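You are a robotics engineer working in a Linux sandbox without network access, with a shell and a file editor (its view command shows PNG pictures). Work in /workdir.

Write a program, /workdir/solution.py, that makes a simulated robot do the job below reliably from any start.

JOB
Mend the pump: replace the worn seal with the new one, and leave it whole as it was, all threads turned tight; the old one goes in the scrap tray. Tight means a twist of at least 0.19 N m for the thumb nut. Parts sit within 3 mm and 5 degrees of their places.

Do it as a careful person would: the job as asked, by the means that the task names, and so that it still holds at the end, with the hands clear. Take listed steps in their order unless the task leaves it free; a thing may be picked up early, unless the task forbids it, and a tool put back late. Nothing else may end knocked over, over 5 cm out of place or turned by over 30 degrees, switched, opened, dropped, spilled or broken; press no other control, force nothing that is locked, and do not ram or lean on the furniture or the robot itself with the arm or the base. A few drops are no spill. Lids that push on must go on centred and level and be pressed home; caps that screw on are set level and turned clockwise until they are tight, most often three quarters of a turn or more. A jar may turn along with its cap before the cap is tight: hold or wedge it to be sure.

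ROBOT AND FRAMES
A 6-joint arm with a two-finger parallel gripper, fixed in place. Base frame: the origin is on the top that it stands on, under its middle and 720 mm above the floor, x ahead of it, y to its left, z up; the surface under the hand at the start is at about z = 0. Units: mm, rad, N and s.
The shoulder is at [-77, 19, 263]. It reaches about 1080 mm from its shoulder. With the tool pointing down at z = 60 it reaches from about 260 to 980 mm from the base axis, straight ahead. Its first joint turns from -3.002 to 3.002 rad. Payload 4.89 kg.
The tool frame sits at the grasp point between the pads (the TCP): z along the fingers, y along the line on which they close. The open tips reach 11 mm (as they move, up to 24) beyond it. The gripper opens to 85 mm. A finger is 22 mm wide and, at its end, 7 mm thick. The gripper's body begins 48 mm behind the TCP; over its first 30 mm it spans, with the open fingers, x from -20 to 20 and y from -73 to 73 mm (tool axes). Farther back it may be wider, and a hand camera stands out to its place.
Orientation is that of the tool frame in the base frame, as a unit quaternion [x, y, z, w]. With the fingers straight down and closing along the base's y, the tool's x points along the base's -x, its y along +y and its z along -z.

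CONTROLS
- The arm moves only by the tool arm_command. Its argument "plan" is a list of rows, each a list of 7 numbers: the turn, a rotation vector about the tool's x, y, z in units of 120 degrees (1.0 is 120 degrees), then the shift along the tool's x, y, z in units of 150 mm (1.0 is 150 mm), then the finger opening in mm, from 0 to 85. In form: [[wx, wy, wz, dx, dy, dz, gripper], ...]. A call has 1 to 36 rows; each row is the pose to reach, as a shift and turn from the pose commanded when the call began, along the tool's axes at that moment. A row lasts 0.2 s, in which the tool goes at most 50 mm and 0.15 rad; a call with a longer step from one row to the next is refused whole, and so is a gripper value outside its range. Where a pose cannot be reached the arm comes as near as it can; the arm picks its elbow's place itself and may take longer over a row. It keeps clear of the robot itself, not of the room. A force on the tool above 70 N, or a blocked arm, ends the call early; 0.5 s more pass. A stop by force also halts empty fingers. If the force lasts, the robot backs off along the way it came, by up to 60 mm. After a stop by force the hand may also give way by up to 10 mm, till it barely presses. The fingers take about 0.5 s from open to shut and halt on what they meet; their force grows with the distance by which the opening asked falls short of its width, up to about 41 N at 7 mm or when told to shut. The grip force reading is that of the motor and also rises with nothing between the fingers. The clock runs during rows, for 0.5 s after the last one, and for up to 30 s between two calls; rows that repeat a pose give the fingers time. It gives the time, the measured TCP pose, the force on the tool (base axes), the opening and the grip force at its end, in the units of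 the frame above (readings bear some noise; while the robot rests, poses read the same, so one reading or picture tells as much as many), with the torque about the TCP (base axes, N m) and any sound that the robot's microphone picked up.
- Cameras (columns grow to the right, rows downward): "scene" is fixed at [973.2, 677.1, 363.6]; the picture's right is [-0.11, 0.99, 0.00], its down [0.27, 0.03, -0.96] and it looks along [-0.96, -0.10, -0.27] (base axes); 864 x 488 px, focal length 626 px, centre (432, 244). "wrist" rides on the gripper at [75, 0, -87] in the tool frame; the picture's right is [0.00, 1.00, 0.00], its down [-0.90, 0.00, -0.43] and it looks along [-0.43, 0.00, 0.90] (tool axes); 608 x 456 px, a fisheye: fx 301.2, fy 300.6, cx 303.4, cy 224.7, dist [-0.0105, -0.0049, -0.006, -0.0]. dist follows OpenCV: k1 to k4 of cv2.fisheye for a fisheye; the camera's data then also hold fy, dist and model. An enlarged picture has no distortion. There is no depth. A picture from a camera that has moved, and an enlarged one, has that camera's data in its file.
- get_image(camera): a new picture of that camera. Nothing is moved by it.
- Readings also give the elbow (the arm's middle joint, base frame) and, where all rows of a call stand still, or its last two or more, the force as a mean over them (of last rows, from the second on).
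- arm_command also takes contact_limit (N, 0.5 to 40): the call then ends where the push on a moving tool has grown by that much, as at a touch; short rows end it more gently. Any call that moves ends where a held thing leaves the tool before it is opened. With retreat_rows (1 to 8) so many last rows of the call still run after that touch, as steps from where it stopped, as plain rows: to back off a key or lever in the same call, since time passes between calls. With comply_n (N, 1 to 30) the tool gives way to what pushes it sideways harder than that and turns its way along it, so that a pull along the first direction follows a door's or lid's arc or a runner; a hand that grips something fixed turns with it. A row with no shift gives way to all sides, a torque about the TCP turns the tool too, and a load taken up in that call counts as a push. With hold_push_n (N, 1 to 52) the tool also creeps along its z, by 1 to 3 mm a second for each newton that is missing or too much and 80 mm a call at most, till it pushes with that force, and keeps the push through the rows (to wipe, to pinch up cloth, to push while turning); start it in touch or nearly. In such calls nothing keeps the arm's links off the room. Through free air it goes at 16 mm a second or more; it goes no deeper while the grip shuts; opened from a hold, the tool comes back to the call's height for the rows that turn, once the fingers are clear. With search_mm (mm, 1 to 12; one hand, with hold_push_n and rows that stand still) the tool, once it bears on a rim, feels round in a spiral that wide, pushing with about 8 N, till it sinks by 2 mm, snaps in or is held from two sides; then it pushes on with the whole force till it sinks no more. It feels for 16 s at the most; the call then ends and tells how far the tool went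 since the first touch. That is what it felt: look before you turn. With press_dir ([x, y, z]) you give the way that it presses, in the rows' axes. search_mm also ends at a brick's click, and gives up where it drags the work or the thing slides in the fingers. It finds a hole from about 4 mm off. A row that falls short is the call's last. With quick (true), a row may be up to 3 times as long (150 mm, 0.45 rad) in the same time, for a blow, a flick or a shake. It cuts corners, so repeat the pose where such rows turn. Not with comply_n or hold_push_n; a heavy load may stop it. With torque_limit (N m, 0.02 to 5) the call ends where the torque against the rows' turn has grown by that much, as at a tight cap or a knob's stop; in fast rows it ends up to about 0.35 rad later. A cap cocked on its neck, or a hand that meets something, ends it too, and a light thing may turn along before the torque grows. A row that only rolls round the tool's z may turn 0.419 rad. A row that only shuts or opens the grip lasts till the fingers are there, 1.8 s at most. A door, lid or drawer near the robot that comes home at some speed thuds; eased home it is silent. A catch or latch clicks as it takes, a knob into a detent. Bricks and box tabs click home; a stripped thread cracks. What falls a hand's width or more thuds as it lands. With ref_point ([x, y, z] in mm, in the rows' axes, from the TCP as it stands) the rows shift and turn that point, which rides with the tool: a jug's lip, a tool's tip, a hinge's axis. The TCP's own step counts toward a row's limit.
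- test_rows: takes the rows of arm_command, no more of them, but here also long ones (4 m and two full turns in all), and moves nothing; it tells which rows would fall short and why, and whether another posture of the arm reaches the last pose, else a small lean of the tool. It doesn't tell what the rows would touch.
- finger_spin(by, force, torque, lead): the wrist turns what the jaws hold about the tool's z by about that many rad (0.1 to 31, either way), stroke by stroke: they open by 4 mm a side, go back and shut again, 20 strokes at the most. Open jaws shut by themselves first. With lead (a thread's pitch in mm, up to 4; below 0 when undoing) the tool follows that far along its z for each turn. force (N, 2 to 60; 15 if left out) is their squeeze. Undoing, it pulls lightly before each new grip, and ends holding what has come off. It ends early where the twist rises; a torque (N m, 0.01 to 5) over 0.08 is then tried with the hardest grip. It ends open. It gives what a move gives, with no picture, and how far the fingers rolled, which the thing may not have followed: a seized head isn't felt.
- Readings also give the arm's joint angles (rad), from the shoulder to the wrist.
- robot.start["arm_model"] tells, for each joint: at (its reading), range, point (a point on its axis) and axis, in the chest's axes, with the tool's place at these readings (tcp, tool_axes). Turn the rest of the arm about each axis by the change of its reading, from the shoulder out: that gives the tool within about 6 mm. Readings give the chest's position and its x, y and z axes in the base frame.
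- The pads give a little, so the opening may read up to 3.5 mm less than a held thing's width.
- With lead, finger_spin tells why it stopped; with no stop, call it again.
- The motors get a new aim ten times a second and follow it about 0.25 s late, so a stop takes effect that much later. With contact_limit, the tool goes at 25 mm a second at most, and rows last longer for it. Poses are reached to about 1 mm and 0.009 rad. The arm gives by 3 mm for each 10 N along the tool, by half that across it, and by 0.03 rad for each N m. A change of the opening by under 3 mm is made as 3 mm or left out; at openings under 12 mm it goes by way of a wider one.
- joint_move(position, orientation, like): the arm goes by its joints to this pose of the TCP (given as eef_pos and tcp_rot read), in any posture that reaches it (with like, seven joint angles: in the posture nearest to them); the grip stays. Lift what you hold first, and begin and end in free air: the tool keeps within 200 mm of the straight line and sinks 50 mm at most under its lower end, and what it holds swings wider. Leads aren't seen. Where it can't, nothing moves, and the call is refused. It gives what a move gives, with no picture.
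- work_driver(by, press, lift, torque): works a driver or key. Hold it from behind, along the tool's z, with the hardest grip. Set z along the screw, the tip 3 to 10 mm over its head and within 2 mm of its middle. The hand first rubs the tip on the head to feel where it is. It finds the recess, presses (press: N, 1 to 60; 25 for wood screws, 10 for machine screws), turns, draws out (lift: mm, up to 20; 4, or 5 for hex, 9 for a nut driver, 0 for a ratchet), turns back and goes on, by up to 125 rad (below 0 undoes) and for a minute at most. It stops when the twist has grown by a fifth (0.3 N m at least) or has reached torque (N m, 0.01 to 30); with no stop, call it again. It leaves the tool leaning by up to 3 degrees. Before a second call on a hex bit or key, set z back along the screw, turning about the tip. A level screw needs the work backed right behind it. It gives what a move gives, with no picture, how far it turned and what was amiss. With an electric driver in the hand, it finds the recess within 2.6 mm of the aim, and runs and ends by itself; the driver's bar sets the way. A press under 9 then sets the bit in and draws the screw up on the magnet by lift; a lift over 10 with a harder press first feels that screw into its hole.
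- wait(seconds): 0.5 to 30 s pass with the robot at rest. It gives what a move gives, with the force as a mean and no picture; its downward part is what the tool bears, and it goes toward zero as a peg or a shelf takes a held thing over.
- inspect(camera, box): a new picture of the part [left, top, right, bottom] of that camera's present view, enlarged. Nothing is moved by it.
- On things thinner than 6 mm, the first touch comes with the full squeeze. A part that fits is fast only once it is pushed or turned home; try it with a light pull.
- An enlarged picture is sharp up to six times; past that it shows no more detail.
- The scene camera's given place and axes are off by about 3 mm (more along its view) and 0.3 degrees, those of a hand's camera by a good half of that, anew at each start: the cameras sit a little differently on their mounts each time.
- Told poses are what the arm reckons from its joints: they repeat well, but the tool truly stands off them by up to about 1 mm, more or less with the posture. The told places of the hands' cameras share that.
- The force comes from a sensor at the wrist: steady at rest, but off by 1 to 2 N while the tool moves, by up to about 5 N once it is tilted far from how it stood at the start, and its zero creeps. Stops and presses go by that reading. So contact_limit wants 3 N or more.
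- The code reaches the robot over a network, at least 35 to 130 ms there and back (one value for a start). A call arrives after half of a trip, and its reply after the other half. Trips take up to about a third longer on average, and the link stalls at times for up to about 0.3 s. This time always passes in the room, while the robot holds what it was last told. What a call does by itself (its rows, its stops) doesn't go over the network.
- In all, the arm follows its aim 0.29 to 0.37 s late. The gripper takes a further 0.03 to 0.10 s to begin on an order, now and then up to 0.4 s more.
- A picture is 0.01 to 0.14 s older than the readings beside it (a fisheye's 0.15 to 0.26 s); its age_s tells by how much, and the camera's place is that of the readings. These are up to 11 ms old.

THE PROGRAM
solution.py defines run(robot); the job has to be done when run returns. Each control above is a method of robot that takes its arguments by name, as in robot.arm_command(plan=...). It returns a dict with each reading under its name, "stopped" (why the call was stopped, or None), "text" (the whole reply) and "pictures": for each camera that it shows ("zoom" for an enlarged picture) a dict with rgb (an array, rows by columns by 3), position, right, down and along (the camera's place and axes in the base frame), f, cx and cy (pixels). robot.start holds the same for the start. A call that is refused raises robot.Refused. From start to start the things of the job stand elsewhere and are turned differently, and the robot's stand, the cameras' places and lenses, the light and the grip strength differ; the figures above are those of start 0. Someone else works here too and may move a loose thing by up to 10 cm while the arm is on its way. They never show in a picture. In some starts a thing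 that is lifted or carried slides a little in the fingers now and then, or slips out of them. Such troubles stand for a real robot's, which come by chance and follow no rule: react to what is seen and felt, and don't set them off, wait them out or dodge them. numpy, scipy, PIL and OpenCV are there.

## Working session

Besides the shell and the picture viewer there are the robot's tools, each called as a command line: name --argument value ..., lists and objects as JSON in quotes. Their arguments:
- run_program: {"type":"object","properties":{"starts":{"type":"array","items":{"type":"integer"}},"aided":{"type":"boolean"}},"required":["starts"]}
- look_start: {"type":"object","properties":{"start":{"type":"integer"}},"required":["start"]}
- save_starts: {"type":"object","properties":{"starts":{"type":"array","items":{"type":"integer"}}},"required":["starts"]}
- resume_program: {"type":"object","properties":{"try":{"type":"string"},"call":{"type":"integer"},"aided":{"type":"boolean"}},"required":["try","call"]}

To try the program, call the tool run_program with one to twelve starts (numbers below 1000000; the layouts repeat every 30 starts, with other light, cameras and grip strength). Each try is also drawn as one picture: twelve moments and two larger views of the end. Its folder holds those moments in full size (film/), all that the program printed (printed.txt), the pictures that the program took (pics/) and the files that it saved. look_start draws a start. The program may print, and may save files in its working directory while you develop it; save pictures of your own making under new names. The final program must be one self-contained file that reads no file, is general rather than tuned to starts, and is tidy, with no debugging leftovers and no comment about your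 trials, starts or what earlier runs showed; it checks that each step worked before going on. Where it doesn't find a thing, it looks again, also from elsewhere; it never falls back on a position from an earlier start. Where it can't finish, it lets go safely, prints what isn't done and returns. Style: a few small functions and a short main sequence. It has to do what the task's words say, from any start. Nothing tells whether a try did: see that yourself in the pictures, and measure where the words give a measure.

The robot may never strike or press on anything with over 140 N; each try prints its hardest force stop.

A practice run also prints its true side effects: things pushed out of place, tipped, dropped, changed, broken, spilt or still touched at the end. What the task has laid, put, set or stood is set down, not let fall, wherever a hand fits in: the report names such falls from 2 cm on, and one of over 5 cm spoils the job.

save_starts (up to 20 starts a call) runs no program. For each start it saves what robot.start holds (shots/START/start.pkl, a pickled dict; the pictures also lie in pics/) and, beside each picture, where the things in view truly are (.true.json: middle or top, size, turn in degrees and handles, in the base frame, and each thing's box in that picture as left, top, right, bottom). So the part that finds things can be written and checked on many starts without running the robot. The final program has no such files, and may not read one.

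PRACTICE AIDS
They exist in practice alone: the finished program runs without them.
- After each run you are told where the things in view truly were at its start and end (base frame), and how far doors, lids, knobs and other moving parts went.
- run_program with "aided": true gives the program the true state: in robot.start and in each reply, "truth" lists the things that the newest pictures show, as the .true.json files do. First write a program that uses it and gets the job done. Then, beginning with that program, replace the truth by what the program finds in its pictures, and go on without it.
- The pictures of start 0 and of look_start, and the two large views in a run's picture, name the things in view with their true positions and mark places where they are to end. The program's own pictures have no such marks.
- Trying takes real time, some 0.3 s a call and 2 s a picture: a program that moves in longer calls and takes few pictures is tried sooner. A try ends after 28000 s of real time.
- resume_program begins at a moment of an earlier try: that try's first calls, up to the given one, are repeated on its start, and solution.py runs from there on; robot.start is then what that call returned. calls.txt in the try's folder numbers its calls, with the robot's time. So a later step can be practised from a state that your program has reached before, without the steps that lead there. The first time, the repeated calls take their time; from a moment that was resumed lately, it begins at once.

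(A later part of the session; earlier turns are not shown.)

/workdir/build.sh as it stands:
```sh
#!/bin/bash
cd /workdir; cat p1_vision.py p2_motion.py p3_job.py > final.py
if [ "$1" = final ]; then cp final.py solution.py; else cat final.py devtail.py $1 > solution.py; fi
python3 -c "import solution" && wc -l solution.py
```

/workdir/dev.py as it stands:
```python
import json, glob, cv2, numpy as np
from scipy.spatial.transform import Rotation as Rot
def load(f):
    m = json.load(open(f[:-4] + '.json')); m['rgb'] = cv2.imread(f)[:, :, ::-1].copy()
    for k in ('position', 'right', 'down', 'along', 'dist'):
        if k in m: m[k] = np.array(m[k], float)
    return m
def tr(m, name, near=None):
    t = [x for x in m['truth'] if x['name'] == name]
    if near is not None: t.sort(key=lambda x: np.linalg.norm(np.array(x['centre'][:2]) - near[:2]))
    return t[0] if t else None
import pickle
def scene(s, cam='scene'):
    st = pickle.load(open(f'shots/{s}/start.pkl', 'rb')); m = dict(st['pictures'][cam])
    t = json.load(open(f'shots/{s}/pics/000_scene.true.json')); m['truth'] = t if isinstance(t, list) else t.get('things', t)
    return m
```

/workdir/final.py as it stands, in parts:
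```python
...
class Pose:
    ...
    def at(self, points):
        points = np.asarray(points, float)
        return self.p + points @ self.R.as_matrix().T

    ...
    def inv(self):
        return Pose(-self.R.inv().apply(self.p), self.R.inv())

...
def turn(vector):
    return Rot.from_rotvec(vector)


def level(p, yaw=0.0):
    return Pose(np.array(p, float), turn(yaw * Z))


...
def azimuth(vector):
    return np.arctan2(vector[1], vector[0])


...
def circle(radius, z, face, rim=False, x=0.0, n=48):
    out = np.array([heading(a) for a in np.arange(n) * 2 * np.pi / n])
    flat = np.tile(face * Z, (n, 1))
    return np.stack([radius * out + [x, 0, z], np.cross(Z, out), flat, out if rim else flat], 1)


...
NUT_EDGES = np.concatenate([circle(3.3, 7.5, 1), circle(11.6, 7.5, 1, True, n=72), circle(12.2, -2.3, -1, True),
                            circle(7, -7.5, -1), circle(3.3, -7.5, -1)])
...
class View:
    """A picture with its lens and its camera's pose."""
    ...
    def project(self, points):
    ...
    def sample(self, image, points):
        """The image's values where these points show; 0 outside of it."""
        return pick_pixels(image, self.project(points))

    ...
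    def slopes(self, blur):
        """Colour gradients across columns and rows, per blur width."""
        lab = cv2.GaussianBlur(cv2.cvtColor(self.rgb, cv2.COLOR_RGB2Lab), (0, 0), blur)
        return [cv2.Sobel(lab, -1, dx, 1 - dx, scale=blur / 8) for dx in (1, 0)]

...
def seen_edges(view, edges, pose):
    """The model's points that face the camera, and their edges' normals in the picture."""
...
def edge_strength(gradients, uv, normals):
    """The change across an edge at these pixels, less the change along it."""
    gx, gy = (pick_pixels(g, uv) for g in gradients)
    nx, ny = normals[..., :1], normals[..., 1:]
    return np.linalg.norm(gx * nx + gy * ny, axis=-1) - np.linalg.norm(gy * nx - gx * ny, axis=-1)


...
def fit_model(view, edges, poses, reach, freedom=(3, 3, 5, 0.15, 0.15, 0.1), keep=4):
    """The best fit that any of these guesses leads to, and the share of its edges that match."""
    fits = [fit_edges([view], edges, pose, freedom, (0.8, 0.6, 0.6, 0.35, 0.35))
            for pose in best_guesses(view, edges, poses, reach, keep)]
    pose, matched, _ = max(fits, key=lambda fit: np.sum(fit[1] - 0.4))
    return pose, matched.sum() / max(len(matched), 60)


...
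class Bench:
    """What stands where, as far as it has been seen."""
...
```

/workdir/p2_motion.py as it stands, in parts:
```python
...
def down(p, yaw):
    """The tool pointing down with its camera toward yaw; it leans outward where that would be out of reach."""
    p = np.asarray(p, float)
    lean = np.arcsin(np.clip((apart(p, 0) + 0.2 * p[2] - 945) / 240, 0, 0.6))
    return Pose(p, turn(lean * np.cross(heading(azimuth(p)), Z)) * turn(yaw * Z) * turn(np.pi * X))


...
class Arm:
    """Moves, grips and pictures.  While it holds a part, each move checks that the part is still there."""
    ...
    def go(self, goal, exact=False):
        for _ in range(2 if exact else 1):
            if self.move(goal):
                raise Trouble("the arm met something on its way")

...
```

View /workdir/v/a.png

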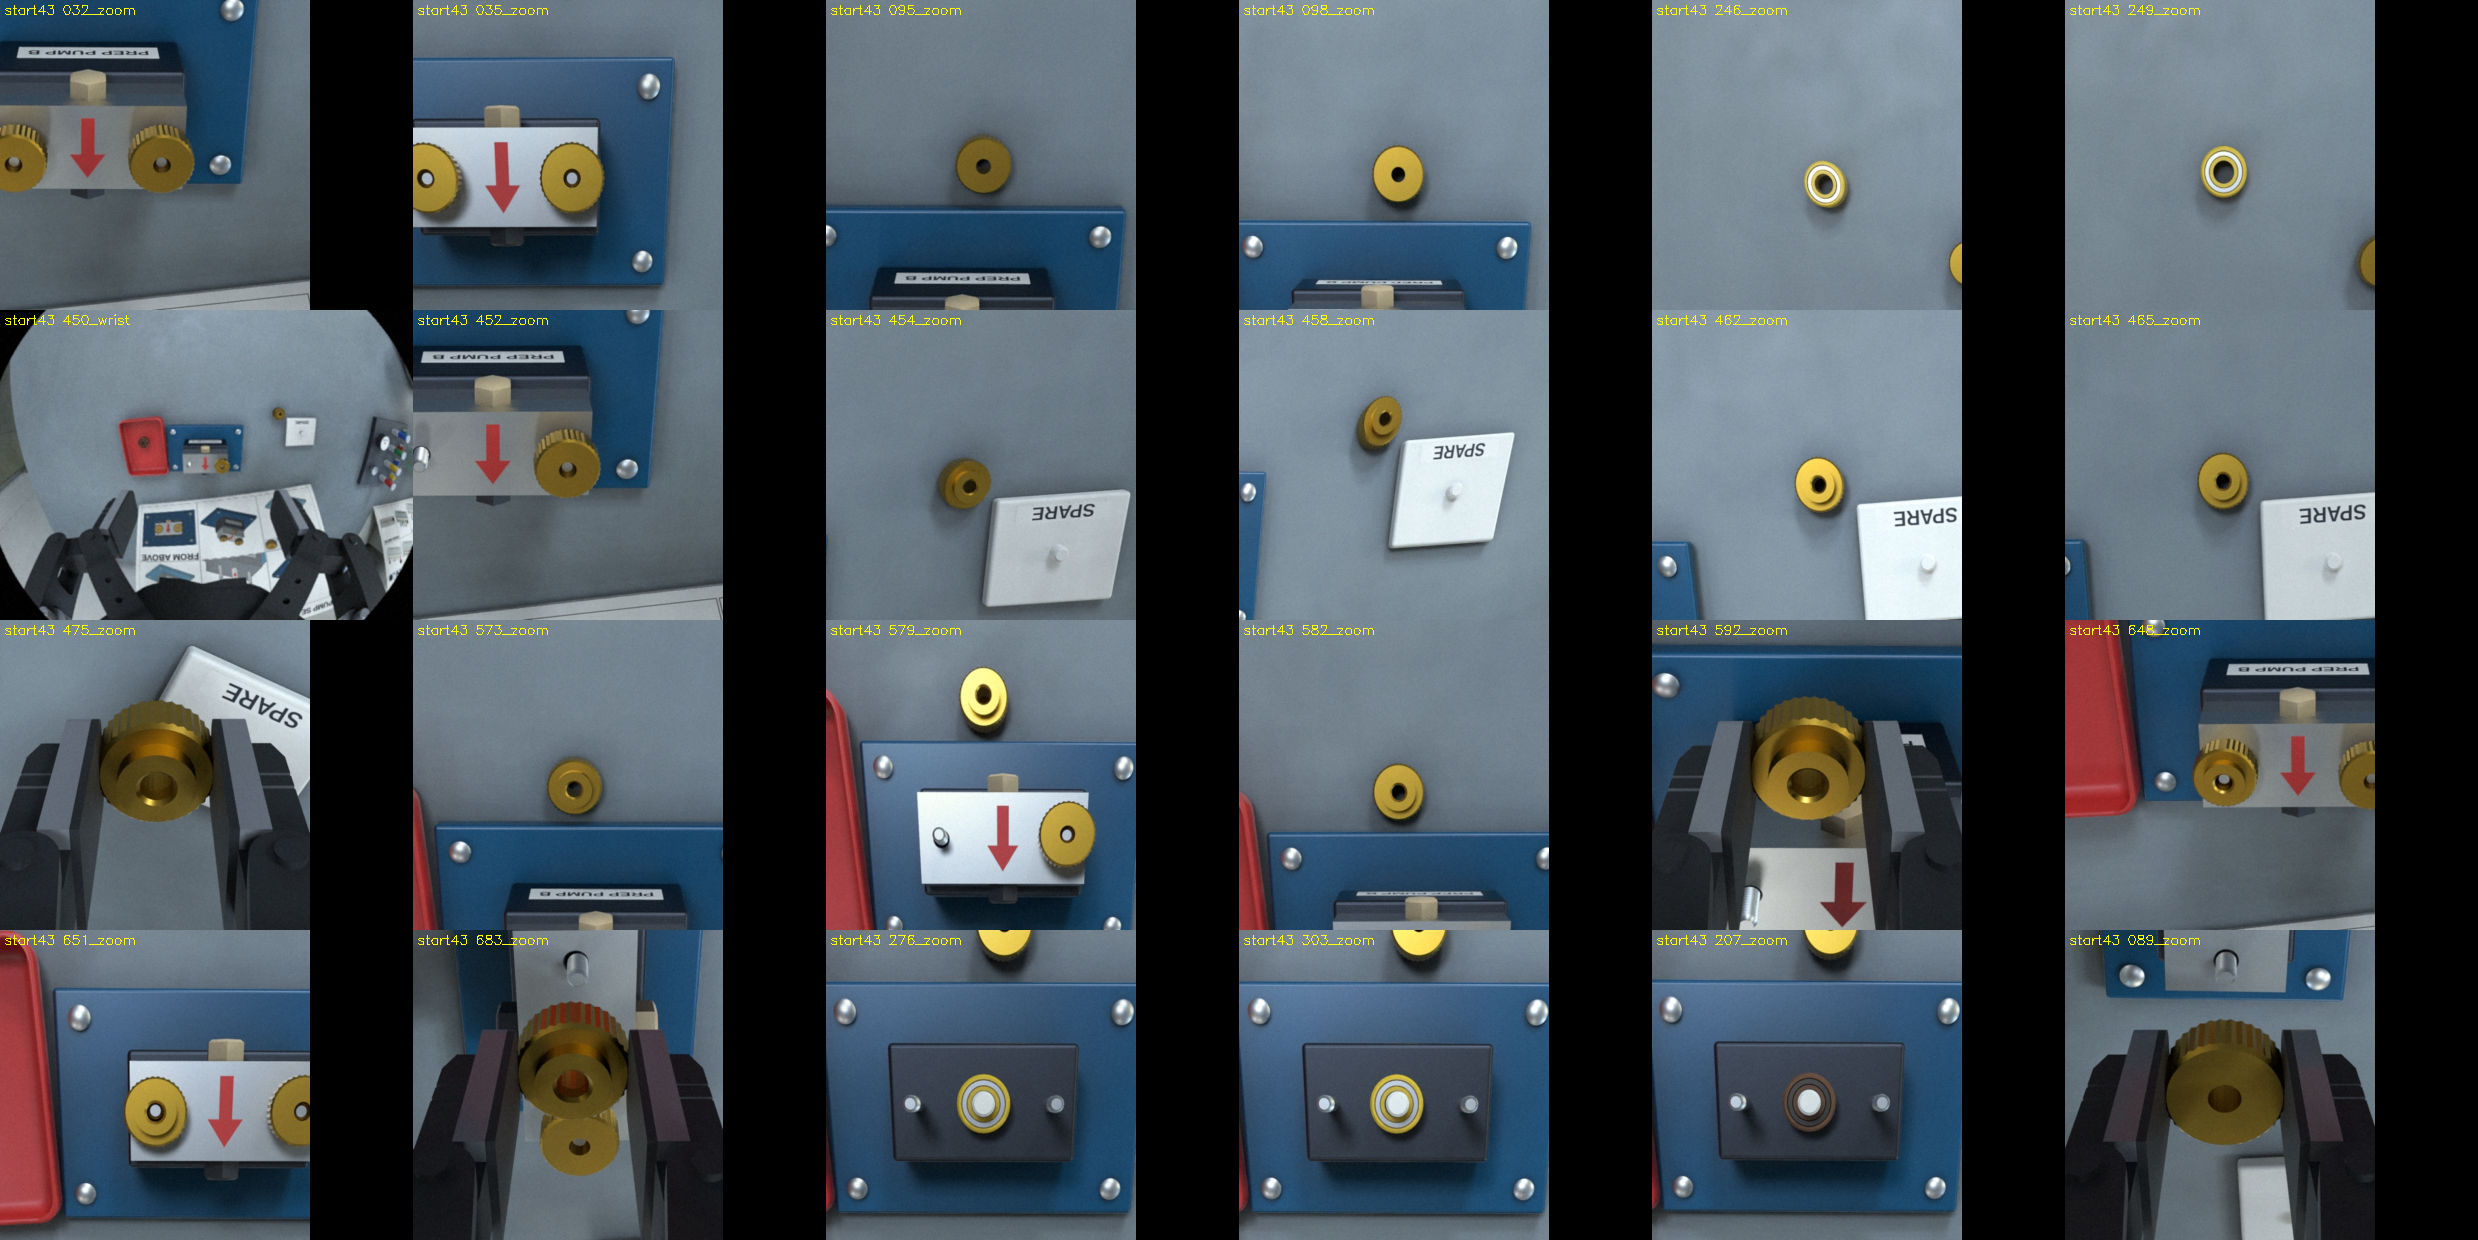

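```bash
cd /workdir; awk '$2>316 && $2<324' runs/014_start30/calls.txt | cut -c1-120; cat > devstart.py <<'E'
import json
class Shim:
    """resumed runs: a start with pose and wrist picture"""
    def __init__(self, robot):
        self.r = robot; w = robot.wait(seconds=0.5); g = robot.get_image(camera='wrist')
        self.start = dict(w, pictures=g['pictures'])
    def __getattr__(self, k): return getattr(self.r, k)
def resumed(robot, p, yaw, mount, head_on):
    arm = Arm(Shim(robot)); arm.mount.p = np.array(mount, float); arm.opening = min(85, arm.width)
    global calibrate, find_pump
    calibrate = lambda a, b: level([*p, 0], np.radians(yaw)); find_pump = lambda a: None
    bench = Bench(arm); bench.head_on = head_on
    return arm, bench
def truth(robot, name=None):
    seen = robot.get_image(camera='scene')['truth'] + robot.get_image(camera='wrist')['truth']
    return sorted({(t['name'], tuple(t['centre']), t['tilt']) for t in seen if t['name'] in ((name,) if name else ('new seal', 'worn seal', 'thumb nut', 'pump head'))})
E
cat > d1.py <<'E'
def run(robot):
    arm, bench = resumed(robot, (162.6, 615.1), 44.9, (76.7, 1.1, -89.4), False)
    cam = View(robot.get_image(camera='scene')['pictures']['scene'])
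    p = np.array([420, 600, 130.]); to = azimuth(cam.camera.p - p)
    for k, (yaw, g) in enumerate(((to - np.pi/2, 30), (to + np.pi, 30), (to + np.pi, 85))):
        arm.opening = g; arm.go(down(p, yaw), exact=True)
        uv = cam.project(p + 90*Z)
        r = robot.inspect(camera='scene', box=[int(uv[0]-170), int(max(0, uv[1]-170)), int(uv[0]+170), int(uv[1]+170)])
        v = View(r['pictures']['zoom'])
        a = np.arange(-160, 160, .5); b = np.arange(-260, 40, .5)
        cells = (X if k == 0 else Y)*a[None, :, None] + Z*b[:, None, None]
        im = (v.sample(v.rgb, arm.pose.at(cells))**.6*255).astype(np.uint8)[:, :, ::-1].copy()
        for t in range(-160, 160, 20): cv2.line(im, (2*(t+160), 0), (2*(t+160), 599), (0,255,255) if t else (0,0,255), 1); cv2.putText(im, str(t), (2*(t+160), 595), 0, .35, (0,0,255))
        for t in range(-260, 40, 20): cv2.line(im, (0, 2*(t+260)), (639, 2*(t+260)), (0,255,255) if t else (0,0,255), 1); cv2.putText(im, str(t), (0, 2*(t+260)), 0, .35, (0,0,255))
        cv2.imwrite(f'hand{k}.png', im)
E
./build.sh "devstart.py d1.py"
```

```text
198 317.6 s arm_command
199 317.7 s get_image
200 318.9 s arm_command
201 318.9 s get_image
202 320.0 s wait
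203 320.1 s inspect
204 322.1 s arm_command
205 323.1 s wait
206 323.2 s inspect
207 323.5 s get_image
952 solution.py
```

resume_program --try "014_start30" --call 200 --aided true

```text
start 30: the program ran to its end; ended at 331 s after 12 calls; force stops 0; side effects: none; picture: runs/015_start30/film.png
truly, at the start (base frame, mm): new seal middle [203.0, 595.0, 16.0], turned 133.0 degrees; pump head middle [163.0, 615.0, 62.0], turned 45.0 degrees; thumb nut middle [143.0, 595.0, 82.0], turned 45.0 degrees; thumb nut middle [182.0, 635.0, 82.0], turned 45.0 degrees; scrap top [332.0, 757.0, 4.0], turned 42.0 degrees; seal rest middle [50.0, 445.0, 7.0], turned 49.0 degrees; vacuum gauge middle [-122.0, 274.0, 27.0], turned 45.0 degrees
truly, at the end (base frame, mm): new seal middle [203.0, 595.0, 16.0], turned 133.0 degrees; pump head middle [346.0, 524.0, 12.0], turned 45.0 degrees; thumb nut middle [254.0, 524.0, 8.0], turned 38.0 degrees; thumb nut middle [207.0, 477.0, 8.0], turned 36.0 degrees; worn seal middle [335.0, 755.0, 10.0], turned 105.0 degrees; scrap top [332.0, 757.0, 4.0], turned 42.0 degrees; scrap tray middle [332.0, 757.0, 11.0], turned 42.0 degrees; seal rest middle [50.0, 445.0, 7.0], turned 49.0 degrees
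```

```bash
cd /workdir; python3 -c "
import cv2,numpy as np
cv2.imwrite('v/a.png', np.hstack([cv2.imread(f'runs/015_start30/hand{k}.png') for k in range(3)]))"
```

```text
(no output)
```

View /workdir/v/a.png

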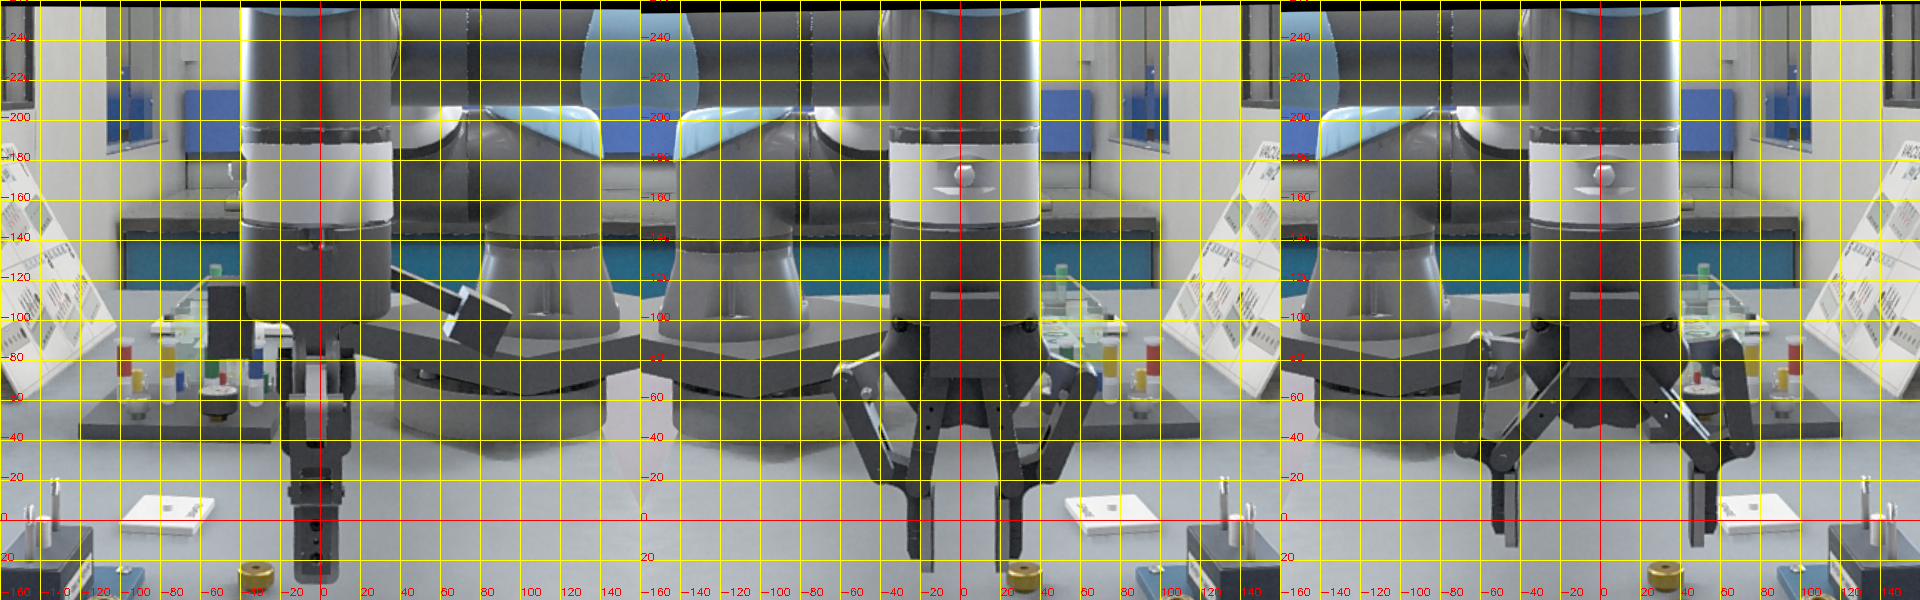

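```bash
cd /workdir
cat > t7.py <<'E'
from dev import *
from final import *
np.set_printoptions(precision=2, suppress=True, linewidth=200)
s0 = load('runs/014_start43/pics/000_wrist.png')
mount = down([0,0,0], np.pi).inv() * View(s0).camera; mount.p = np.array([75.1, 1.7, -88.3])
ims = []
for k, flip in (('592', 1), ('475', 1), ('683', 1), ('089', 0), ('369', 0)):
    m = load(f'runs/014_start43/pics/{k}_zoom.png'); v = View(m, mount)
    if flip:
        E = np.concatenate([circle(11.6, 7.5, 1, True), circle(11.6, -2.5, -1, True), circle(8, -7.5, -1), circle(3.3, -7.5, -1)])
        p, q = fit_model(v, E, [Pose(z*Z) for z in (11, 13, 15, 17, 19)], 6, (3, 1, 4, .01, .02, .01))
    else:
        E = NUT_EDGES; p, q = fit_model(v, E, [Pose(20*Z, turn(np.pi*X))], 6, (3, 1, 4, .01, .02, .01))
    print(k, p.p, q)
    g = v.slopes(1.2)
    for z in ((-7.5, -7.0, -2.5, -2.0, 6.7, 7.5) if flip else (7.5, 6.7, -1.7, -2.5, -7.5)):
        out = []
        for r in np.arange(2.5, 13.2, .1):
            e = circle(r, z, -1 if flip else 1, n=120)
            if (z > 0) == bool(flip): e = e[abs(np.arctan2(e[:,0,1], e[:,0,0])) < .9]
            pts, n = seen_edges(v, e, p); out.append(np.clip(edge_strength(g, v.project(p.at(pts)), n), -1, 3).mean())
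        out = np.array(out); pk = [i for i in range(1, len(out)-1) if out[i] > out[i-1] and out[i] >= out[i+1] and out[i] > .5]
        print('   z', z, [(round(2.5+.1*i, 1), round(float(out[i]), 1)) for i in pk])
    im = (v.rgb**.6*255).astype(np.uint8)[:, :, ::-1].copy()
    for uv in v.project(p.at(seen_edges(v, E, p)[0])): cv2.circle(im, tuple(int(round(x)) for x in uv), 1, (255, 0, 255), -1)
    ims.append(im[80:480, 120:500])
cv2.imwrite('v/a.png', np.hstack(ims))
E
python3 t7.py
```

```text
592 [ 3.89  0.28 15.93] 0.5134619117153345
   z -7.5 [(4.1, 2.4), (7.9, 1.9)]
   z -7.0 [(2.7, 0.8), (4.2, 2.9), (7.8, 1.8), (8.5, 1.0), (9.4, 0.6), (10.1, 0.6)]
   z -2.5 [(5.7, 0.7), (7.5, 1.2), (11.3, 2.0), (12.0, 1.6)]
   z -2.0 [(6.0, 0.6), (6.3, 0.6), (7.4, 0.9), (8.0, 0.7), (10.7, 1.2), (11.7, 2.0)]
   z 6.7 [(5.6, 1.8), (7.2, 1.8), (11.9, 3.0)]
   z 7.5 [(5.2, 1.9), (6.8, 1.7), (11.7, 3.0)]
475 [ 2.22  0.33 16.46] 0.4706032951618538
   z -7.5 [(4.0, 1.6), (7.9, 1.9)]
   z -7.0 [(2.7, 0.8), (4.1, 2.1), (7.8, 1.7)]
   z -2.5 [(5.0, 0.6), (7.6, 1.1), (11.3, 1.6), (12.0, 1.6)]
   z -2.0 [(4.6, 0.6), (7.4, 0.7), (7.7, 0.6), (10.7, 0.8), (11.8, 1.9)]
   z 6.7 [(5.3, 1.4), (7.1, 1.0), (12.0, 3.0)]
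   z 7.5 [(4.9, 1.4), (6.6, 0.9), (11.6, 2.9)]
683 [ 1.51  0.27 21.92] 0.4844055327723275
   z -7.5 [(3.9, 2.0), (7.9, 1.4)]
   z -7.0 [(3.0, 1.2), (3.5, 1.0), (4.1, 2.0), (7.7, 1.4)]
   z -2.5 [(7.5, 1.0), (11.3, 1.4), (11.7, 1.4), (12.0, 1.5)]
   z -2.0 [(7.5, 0.8), (10.8, 0.6), (11.8, 1.9)]
   z 6.7 [(5.6, 0.7), (7.0, 1.2), (11.9, 2.9)]
   z 7.5 [(5.2, 0.7), (6.6, 1.2), (11.6, 3.0)]
089 [ 0.24  0.26 20.05] 0.8993581365630056
   z 7.5 [(3.3, 2.9), (11.6, 2.7)]
   z 6.7 [(3.0, 1.2), (3.7, 1.3), (11.3, 1.0), (12.0, 1.6), (12.3, 1.6)]
   z -1.7 [(7.2, 0.5), (12.7, 3.0)]
   z -2.5 [(6.8, 0.5), (12.3, 3.0)]
   z -7.5 [(9.7, 2.2)]
369 [-0.39  0.25 20.43] 0.9534254968818279
   z 7.5 [(3.2, 3.0), (11.5, 2.9), (13.0, 0.5)]
   z 6.7 [(3.1, 1.6), (3.6, 1.5), (11.3, 1.5), (11.9, 1.6), (12.4, 1.6)]
   z -1.7 [(5.9, 1.5), (7.5, 1.7), (12.6, 2.8)]
   z -2.5 [(5.4, 1.5), (7.0, 1.7), (12.3, 2.9)]
   z -7.5 [(4.0, 2.1), (9.6, 2.1)]
```

View /workdir/v/a.png

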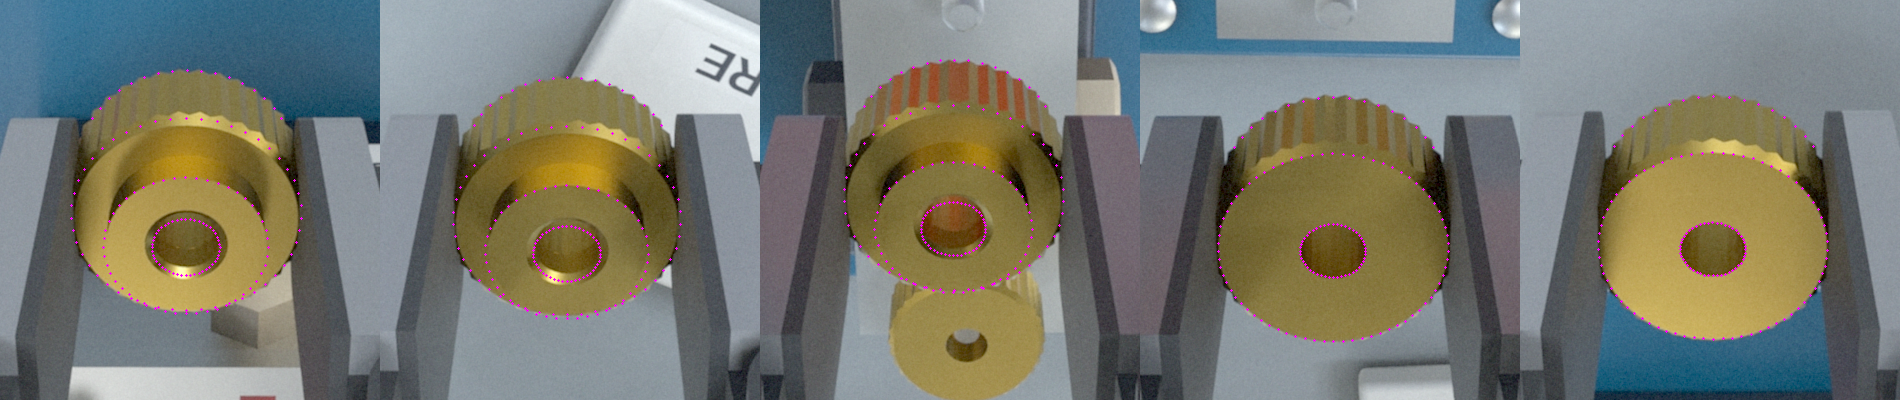

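```bash
cd /workdir && cat p1_vision.py
```

```text
"""Replace the pump's seal: nuts off, head off, worn seal to the scrap tray,
new seal on, head on, nuts on and tight.  Units: mm, rad, N, N m."""
from contextlib import suppress
from dataclasses import dataclass

import cv2
import numpy as np
from scipy import ndimage
from scipy.spatial.transform import Rotation as Rot

X, Y, Z = np.eye(3)

# The pump's frame: on the bench under the plunger, x along the studs, y where the head's arrow points.
STUD_X = 28.0
BODY_TOP, HEAD_TOP, STUD_TOP = 50.0, 74.0, 84.0
PLUNGER_TOP, NUT_TIGHT, NUT_LOOSE = 66.0, 81.5, 87.7
PITCH = 1.0
CELL = 2.0              # the mesh of the bench's map
# Hue, its spread and the least saturation.
COLOURS = {"yellow": (45, 17, 0.27), "red": (0, 13, 0.42), "pale red": (4, 20, 0.25),
           "brown": (17, 11, 0.3), "blue": (208, 18, 0.4)}


class Trouble(Exception):
    """A step could not be done."""


class Astray(Trouble):
    """A part is not where it was thought to be, so it has to be looked for again."""


# ---------------------------------------------------------------- geometry

@dataclass
class Pose:
    p: np.ndarray
    R: Rot = Rot.identity()

    def at(self, points):
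        points = np.asarray(points, float)
        return self.p + points @ self.R.as_matrix().T

    def __mul__(self, other):
        return Pose(self.at(other.p), self.R * other.R)

    def inv(self):
        return Pose(-self.R.inv().apply(self.p), self.R.inv())

    def raised(self, by):
        return Pose(self.p + by * Z, self.R)

    @property
    def yaw(self):
        return azimuth(self.R.apply(X))

    @property
    def axis(self):
        return self.R.apply(Z)

    @property
    def tilt(self):
        return np.arccos(np.clip(self.axis[2], -1, 1))


def turn(vector):
    return Rot.from_rotvec(vector)


def level(p, yaw=0.0):
    return Pose(np.array(p, float), turn(yaw * Z))


def wrap(angle):
    return (angle + np.pi) % (2 * np.pi) - np.pi


def heading(angle):
    return np.array([np.cos(angle), np.sin(angle), 0.0])


def azimuth(vector):
    return np.arctan2(vector[1], vector[0])


def apart(a, b):
    """Level distance."""
    return np.linalg.norm((np.asarray(a) - b)[..., :2], axis=-1)


def grid(xs, ys, z=0.0):
    x, y = np.meshgrid(xs, ys)
    return np.stack([x, y, np.full(x.shape, float(z))], -1)


# ---------------------------------------------------------------- shapes
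# An edge model has a row per point: place, tangent, and the normals of the two faces that meet there.

def circle(radius, z, face, rim=False, x=0.0, n=48):
    out = np.array([heading(a) for a in np.arange(n) * 2 * np.pi / n])
    flat = np.tile(face * Z, (n, 1))
    return np.stack([radius * out + [x, 0, z], np.cross(Z, out), flat, out if rim else flat], 1)


def outline(corners, z, rim=False, step=2.0):
    rows = []
    for a, b in zip(corners, np.roll(corners, -1, 0)):
        length = np.hypot(*(b - a))
        along = np.append(b - a, 0) / length
        side = np.cross(along, Z) if rim else Z
        rows += [[np.append(a, z) + s * along, along, Z, side] for s in np.arange(step / 2, length, step)]
    return np.array(rows)


def rectangle(x, y):
    return np.array([[-x, -y], [x, -y], [x, y], [-x, y]], float)


@dataclass(eq=False)
class Kind:
    name: str
    edges: np.ndarray   # about the part's middle, z up
    colour: str
    radius: float       # half the width at which it is gripped
    half: float         # half its height
    grip: float         # the TCP's height over its middle
    opening: float


ARROW = outline(np.array([[-2.6, -13], [2.6, -13], [2.6, 2.7], [7, 2.7], [0, 13], [-7, 2.7], [-2.6, 2.7]]), 12, step=1)
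SEAL_EDGES = np.concatenate([circle(5.07, 5.5, 1), circle(6.62, 5.5, 1), circle(9.2, 5.5, 1),
                             circle(10.95, 4.8, 1, True), circle(5.07, -5.5, -1), circle(10.95, -5.2, -1, True)])
NUT_EDGES = np.concatenate([circle(3.3, 7.5, 1), circle(11.6, 7.5, 1, True, n=72), circle(12.2, -2.3, -1, True),
                            circle(7, -7.5, -1), circle(3.3, -7.5, -1)])
HEAD_EDGES = np.concatenate([outline(rectangle(38, 18), 12, True), ARROW,
                             circle(3.6, 12, 1, x=-STUD_X, n=24), circle(3.6, 12, 1, x=STUD_X, n=24)])
NUT_TOPS = np.concatenate([circle(r, HEAD_TOP + 15, 1, x=x) for r in (3.3, 11.6) for x in (-STUD_X, STUD_X)])
PUMP_EDGES = np.concatenate([NUT_TOPS, ARROW + [(HEAD_TOP - 12) * Z, 0 * Z, 0 * Z, 0 * Z]])

NEW_SEAL = Kind("new seal", SEAL_EDGES, "yellow", 11.0, 5.5, 20.0, 36)
WORN_SEAL = Kind("worn seal", SEAL_EDGES, "brown", 11.0, 5.5, 20.0, 36)
NUT = Kind("thumb nut", NUT_EDGES, "yellow", 12.4, 7.5, 19.5, 38)
HEAD = Kind("pump head", HEAD_EDGES, "pale red", 38.0, 12.0, 8.0, 85)


# ---------------------------------------------------------------- pictures

class View:
    """A picture with its lens and its camera's pose."""

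    def __init__(self, picture, camera=None):
        axes = np.array([picture[k] for k in ("right", "down", "along")])
        self.camera = camera or Pose(np.array(picture["position"], float), Rot.from_matrix(axes.T))
        self.lens = picture
        self.rgb = picture["rgb"].astype(np.float32) / 255

    def project(self, points):
        lens = self.lens
        x, y, z = np.moveaxis(self.camera.inv().at(points), -1, 0)
        if "dist" in lens:
            r = np.hypot(x, y) + 1e-9
            t = np.arctan2(r, z)
            scale = t * np.polyval([*lens["dist"][::-1], 1], t * t) / r
        else:
            scale = 1 / np.maximum(z, 1e-3)
        return np.stack([lens["cx"] - 0.5 + lens["f"] * x * scale,
                         lens["cy"] - 0.5 + lens.get("fy", lens["f"]) * y * scale], -1)

    def pixels_per_mm(self, point):
        return self.lens["f"] / np.linalg.norm(point - self.camera.p)

    def sample(self, image, points):
        """The image's values where these points show; 0 outside of it."""
        return pick_pixels(image, self.project(points))

    def mask(self, colour):
        """Where the picture has this colour, once its greys are balanced."""
        rgb = cv2.GaussianBlur(self.rgb, (0, 0), 0.7)
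        _, saturation, value = cv2.split(cv2.cvtColor(rgb, cv2.COLOR_RGB2HSV))
        grey = np.median(rgb[(saturation < 0.35) & (value > 0.25)], 0)
        hue, saturation, value = cv2.split(cv2.cvtColor(rgb / grey, cv2.COLOR_RGB2HSV))
        middle, spread, least = COLOURS[colour]
        return np.float32((abs((hue - middle + 180) % 360 - 180) < spread) & (saturation > least) & (value > 0.3))

    def slopes(self, blur):
        """Colour gradients across columns and rows, per blur width."""
        lab = cv2.GaussianBlur(cv2.cvtColor(self.rgb, cv2.COLOR_RGB2Lab), (0, 0), blur)
        return [cv2.Sobel(lab, -1, dx, 1 - dx, scale=blur / 8) for dx in (1, 0)]

    def patches(self, colour, cells):
        """How deep each cell of a grid lies within a patch of that colour."""
        inside = ndimage.binary_fill_holes(self.sample(self.mask(colour), cells) > 0.5)
        return ndimage.distance_transform_edt(inside, CELL)

    def bare(self):
        """Where the picture shows plain surface."""
        return np.float32((np.linalg.norm(np.dstack(self.slopes(1.2)), axis=2) < 2) & (self.mask("red") < 0.5))


def pick_pixels(image, uv):
    flat = uv.reshape(-1, 2).astype(np.float32)
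    rows = np.pad(flat, ((0, -len(flat) % 1024), (0, 0))).reshape(-1, 1024, 2)
    values = cv2.remap(image, rows, None, cv2.INTER_LINEAR)
    return values.reshape(-1, *image.shape[2:])[:len(flat)].reshape(*uv.shape[:-1], *image.shape[2:])


def seen_edges(view, edges, pose):
    """The model's points that face the camera, and their edges' normals in the picture."""
    sight = pose.inv().at(view.camera.p) - edges[:, 0]
    sight /= np.linalg.norm(sight, axis=1, keepdims=True)
    edges = edges[np.einsum("nkj,nj->nk", edges[:, 2:], sight).max(1) > 0.15]
    along = view.project(pose.at(edges[:, 0] + 0.1 * edges[:, 1])) - view.project(pose.at(edges[:, 0]))
    along /= np.linalg.norm(along, axis=1, keepdims=True) + 1e-9
    return edges[:, 0], along[:, ::-1] * [1, -1]


def edge_strength(gradients, uv, normals):
    """The change across an edge at these pixels, less the change along it."""
    gx, gy = (pick_pixels(g, uv) for g in gradients)
    nx, ny = normals[..., :1], normals[..., 1:]
    return np.linalg.norm(gx * nx + gy * ny, axis=-1) - np.linalg.norm(gy * nx - gx * ny, axis=-1)


def match_edges(view, gradients, edges, pose, reach):
    """For each visible model point the picture's edge within reach (mm): points, normals, pixels, weights."""
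    points, normals = seen_edges(view, edges, pose)
    if len(points) == 0:
        return points, normals, normals, np.zeros(0)
    uv = view.project(pose.at(points))
    offsets = np.linspace(-1, 1, 21) * max(reach * view.pixels_per_mm(pose.p), 1.5)
    strength = edge_strength(gradients, uv[:, None] + offsets[:, None] * normals[:, None], normals[:, None])
    inner = strength[:, 1:-1]
    peaks = np.where((inner >= strength[:, :-2]) & (inner > strength[:, 2:]), np.maximum(inner, 0), 0)
    best = 1 + np.argmax(peaks * (1 - 0.5 * np.linspace(-1, 1, 19) ** 2), 1)
    before, top, after = (strength[np.arange(len(uv)), best + k] for k in (-1, 0, 1))
    found = peaks.max(1) > 0
    fine = np.where(found, 0.5 * (after - before) / np.maximum(2 * top - before - after, 1e-6), 0)
    shift = offsets[best] + fine * (offsets[1] - offsets[0])
    return points, normals, uv + shift[:, None] * normals, found * np.clip((top - 0.6) / 1.5, 0, 1)


def fit_edges(views, edges, pose, freedom, reaches, mount_error=1e-6):
    """Refine a model's pose on the pictures' edges.

    freedom: how far the pose may be off, in shift and turn.  mount_error: how far the camera may be off.
    Gives the pose, the weight with which each edge point was found in place, and the camera's offset
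    along its own axes."""
    sigma = np.append(np.maximum(freedom, 1e-6), [mount_error] * 3)
    gradients = [v.slopes(max(0.9, 0.1 * v.pixels_per_mm(pose.p))) for v in views]

    def placed(x, offset=0):
        return Pose(pose.p + x[:3] - offset, turn(x[3:6]) * pose.R)

    def misses(x):
        return np.concatenate([
            ((v.project(placed(x, v.camera.R.apply(x[6:])).at(points)) - uv) * normals).sum(1) / v.pixels_per_mm(pose.p)
            for v, (points, normals, uv, _) in zip(views, matches)])

    x = np.zeros(9)
    for reach in reaches:
        matches = [match_edges(v, g, edges, placed(x, v.camera.R.apply(x[6:])), reach) for v, g in zip(views, gradients)]
        clear = np.concatenate([m[3] for m in matches])
        miss = misses(x)
        jacobian = np.stack([misses(x + 1e-4 * e) - miss for e in np.eye(9)], 1) / 1e-4
        step = np.zeros(9)
        for _ in range(4):
            weight = clear / (1 + ((miss + jacobian @ step) / (reach / 3)) ** 2) / 0.3 ** 2
            step = -np.linalg.solve(jacobian.T * weight @ jacobian + np.diag(sigma ** -2),
                                    jacobian.T * weight @ miss + x / sigma ** 2)
        x += step
    return placed(x), clear * (np.abs(misses(x)) < 0.25), x[6:]


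def best_guesses(view, edges, poses, reach, keep):
    """Slide each guessed pose across the picture; the few whose edges match best."""
    gradients = view.slopes(max(1.0, 0.35 * view.pixels_per_mm(poses[0].p)))
    steps = np.arange(-reach, reach + 0.1, 0.7)
    shifts = grid(steps, steps).reshape(-1, 3)
    ranked = []
    for pose in poses:
        points, normals = (a[::3] for a in seen_edges(view, edges, pose))
        if len(points):
            slide = view.project(pose.p + shifts) - view.project(pose.p)
            strength = edge_strength(gradients, view.project(pose.at(points)) + slide[:, None], normals[None])
            score = (np.clip(strength / 4, 0, 1) - 0.25).sum(1)
            ranked.append((score.max(), Pose(pose.p + shifts[score.argmax()], pose.R)))
    return [pose for _, pose in sorted(ranked, key=lambda r: -r[0])[:keep]]


def fit_model(view, edges, poses, reach, freedom=(3, 3, 5, 0.15, 0.15, 0.1), keep=4):
    """The best fit that any of these guesses leads to, and the share of its edges that match."""
    fits = [fit_edges([view], edges, pose, freedom, (0.8, 0.6, 0.6, 0.35, 0.35))
            for pose in best_guesses(view, edges, poses, reach, keep)]
    pose, matched, _ = max(fits, key=lambda fit: np.sum(fit[1] - 0.4))
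    return pose, matched.sum() / max(len(matched), 60)


def attitudes(kind, point):
    """The ways in which a loose part may lie there."""
    if kind is HEAD:
        return [level(point, yaw) for yaw in np.arange(0, 2 * np.pi, 0.08)]
    leaning = [Pose(point + 4 * Z, turn(tilt * heading(way)))
               for tilt in (0.35, 0.7, 1.1, np.pi / 2) for way in np.arange(0, 2 * np.pi, 0.35)]
    return leaning + [Pose(point + rise * Z, turn(flip * X)) for rise in (0, 8) for flip in (0, np.pi)]


def spot_pump(view):
    """The pump's rough pose, but for a half turn: two brass nuts over a blue plate.  None if it isn't in view."""
    yellow, blue = view.mask("yellow"), view.mask("blue")
    cells = grid(np.arange(-1000, 1000, 4), np.arange(-1000, 1000, 4)).reshape(-1, 3)
    nuts = cells[(view.sample(yellow, cells + STUD_TOP * Z) > 0.5) & (apart(cells, 0) < 1000)]
    inside = np.concatenate([outline(rectangle(71, 46), z, step=10)[:, 0] for z in (5, 10)])
    outside = outline(rectangle(86, 61), 5, step=10)[:, 0]
    best, pose = 0.2, None
    for yaw in np.arange(0, np.pi, 0.05) if len(nuts) else ():
        middles = nuts + STUD_X * heading(yaw)
        middles = middles[view.sample(yellow, middles + STUD_X * heading(yaw) + STUD_TOP * Z) > 0.5]
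        if len(middles):
            on, off = (view.sample(blue, middles[:, None] + turn(yaw * Z).apply(p)).mean(1) for p in (inside, outside))
            score = on - 1.5 * off
            if score.max() > best:
                best, pose = score.max(), level(middles[score.argmax()], yaw)
    return pose
```

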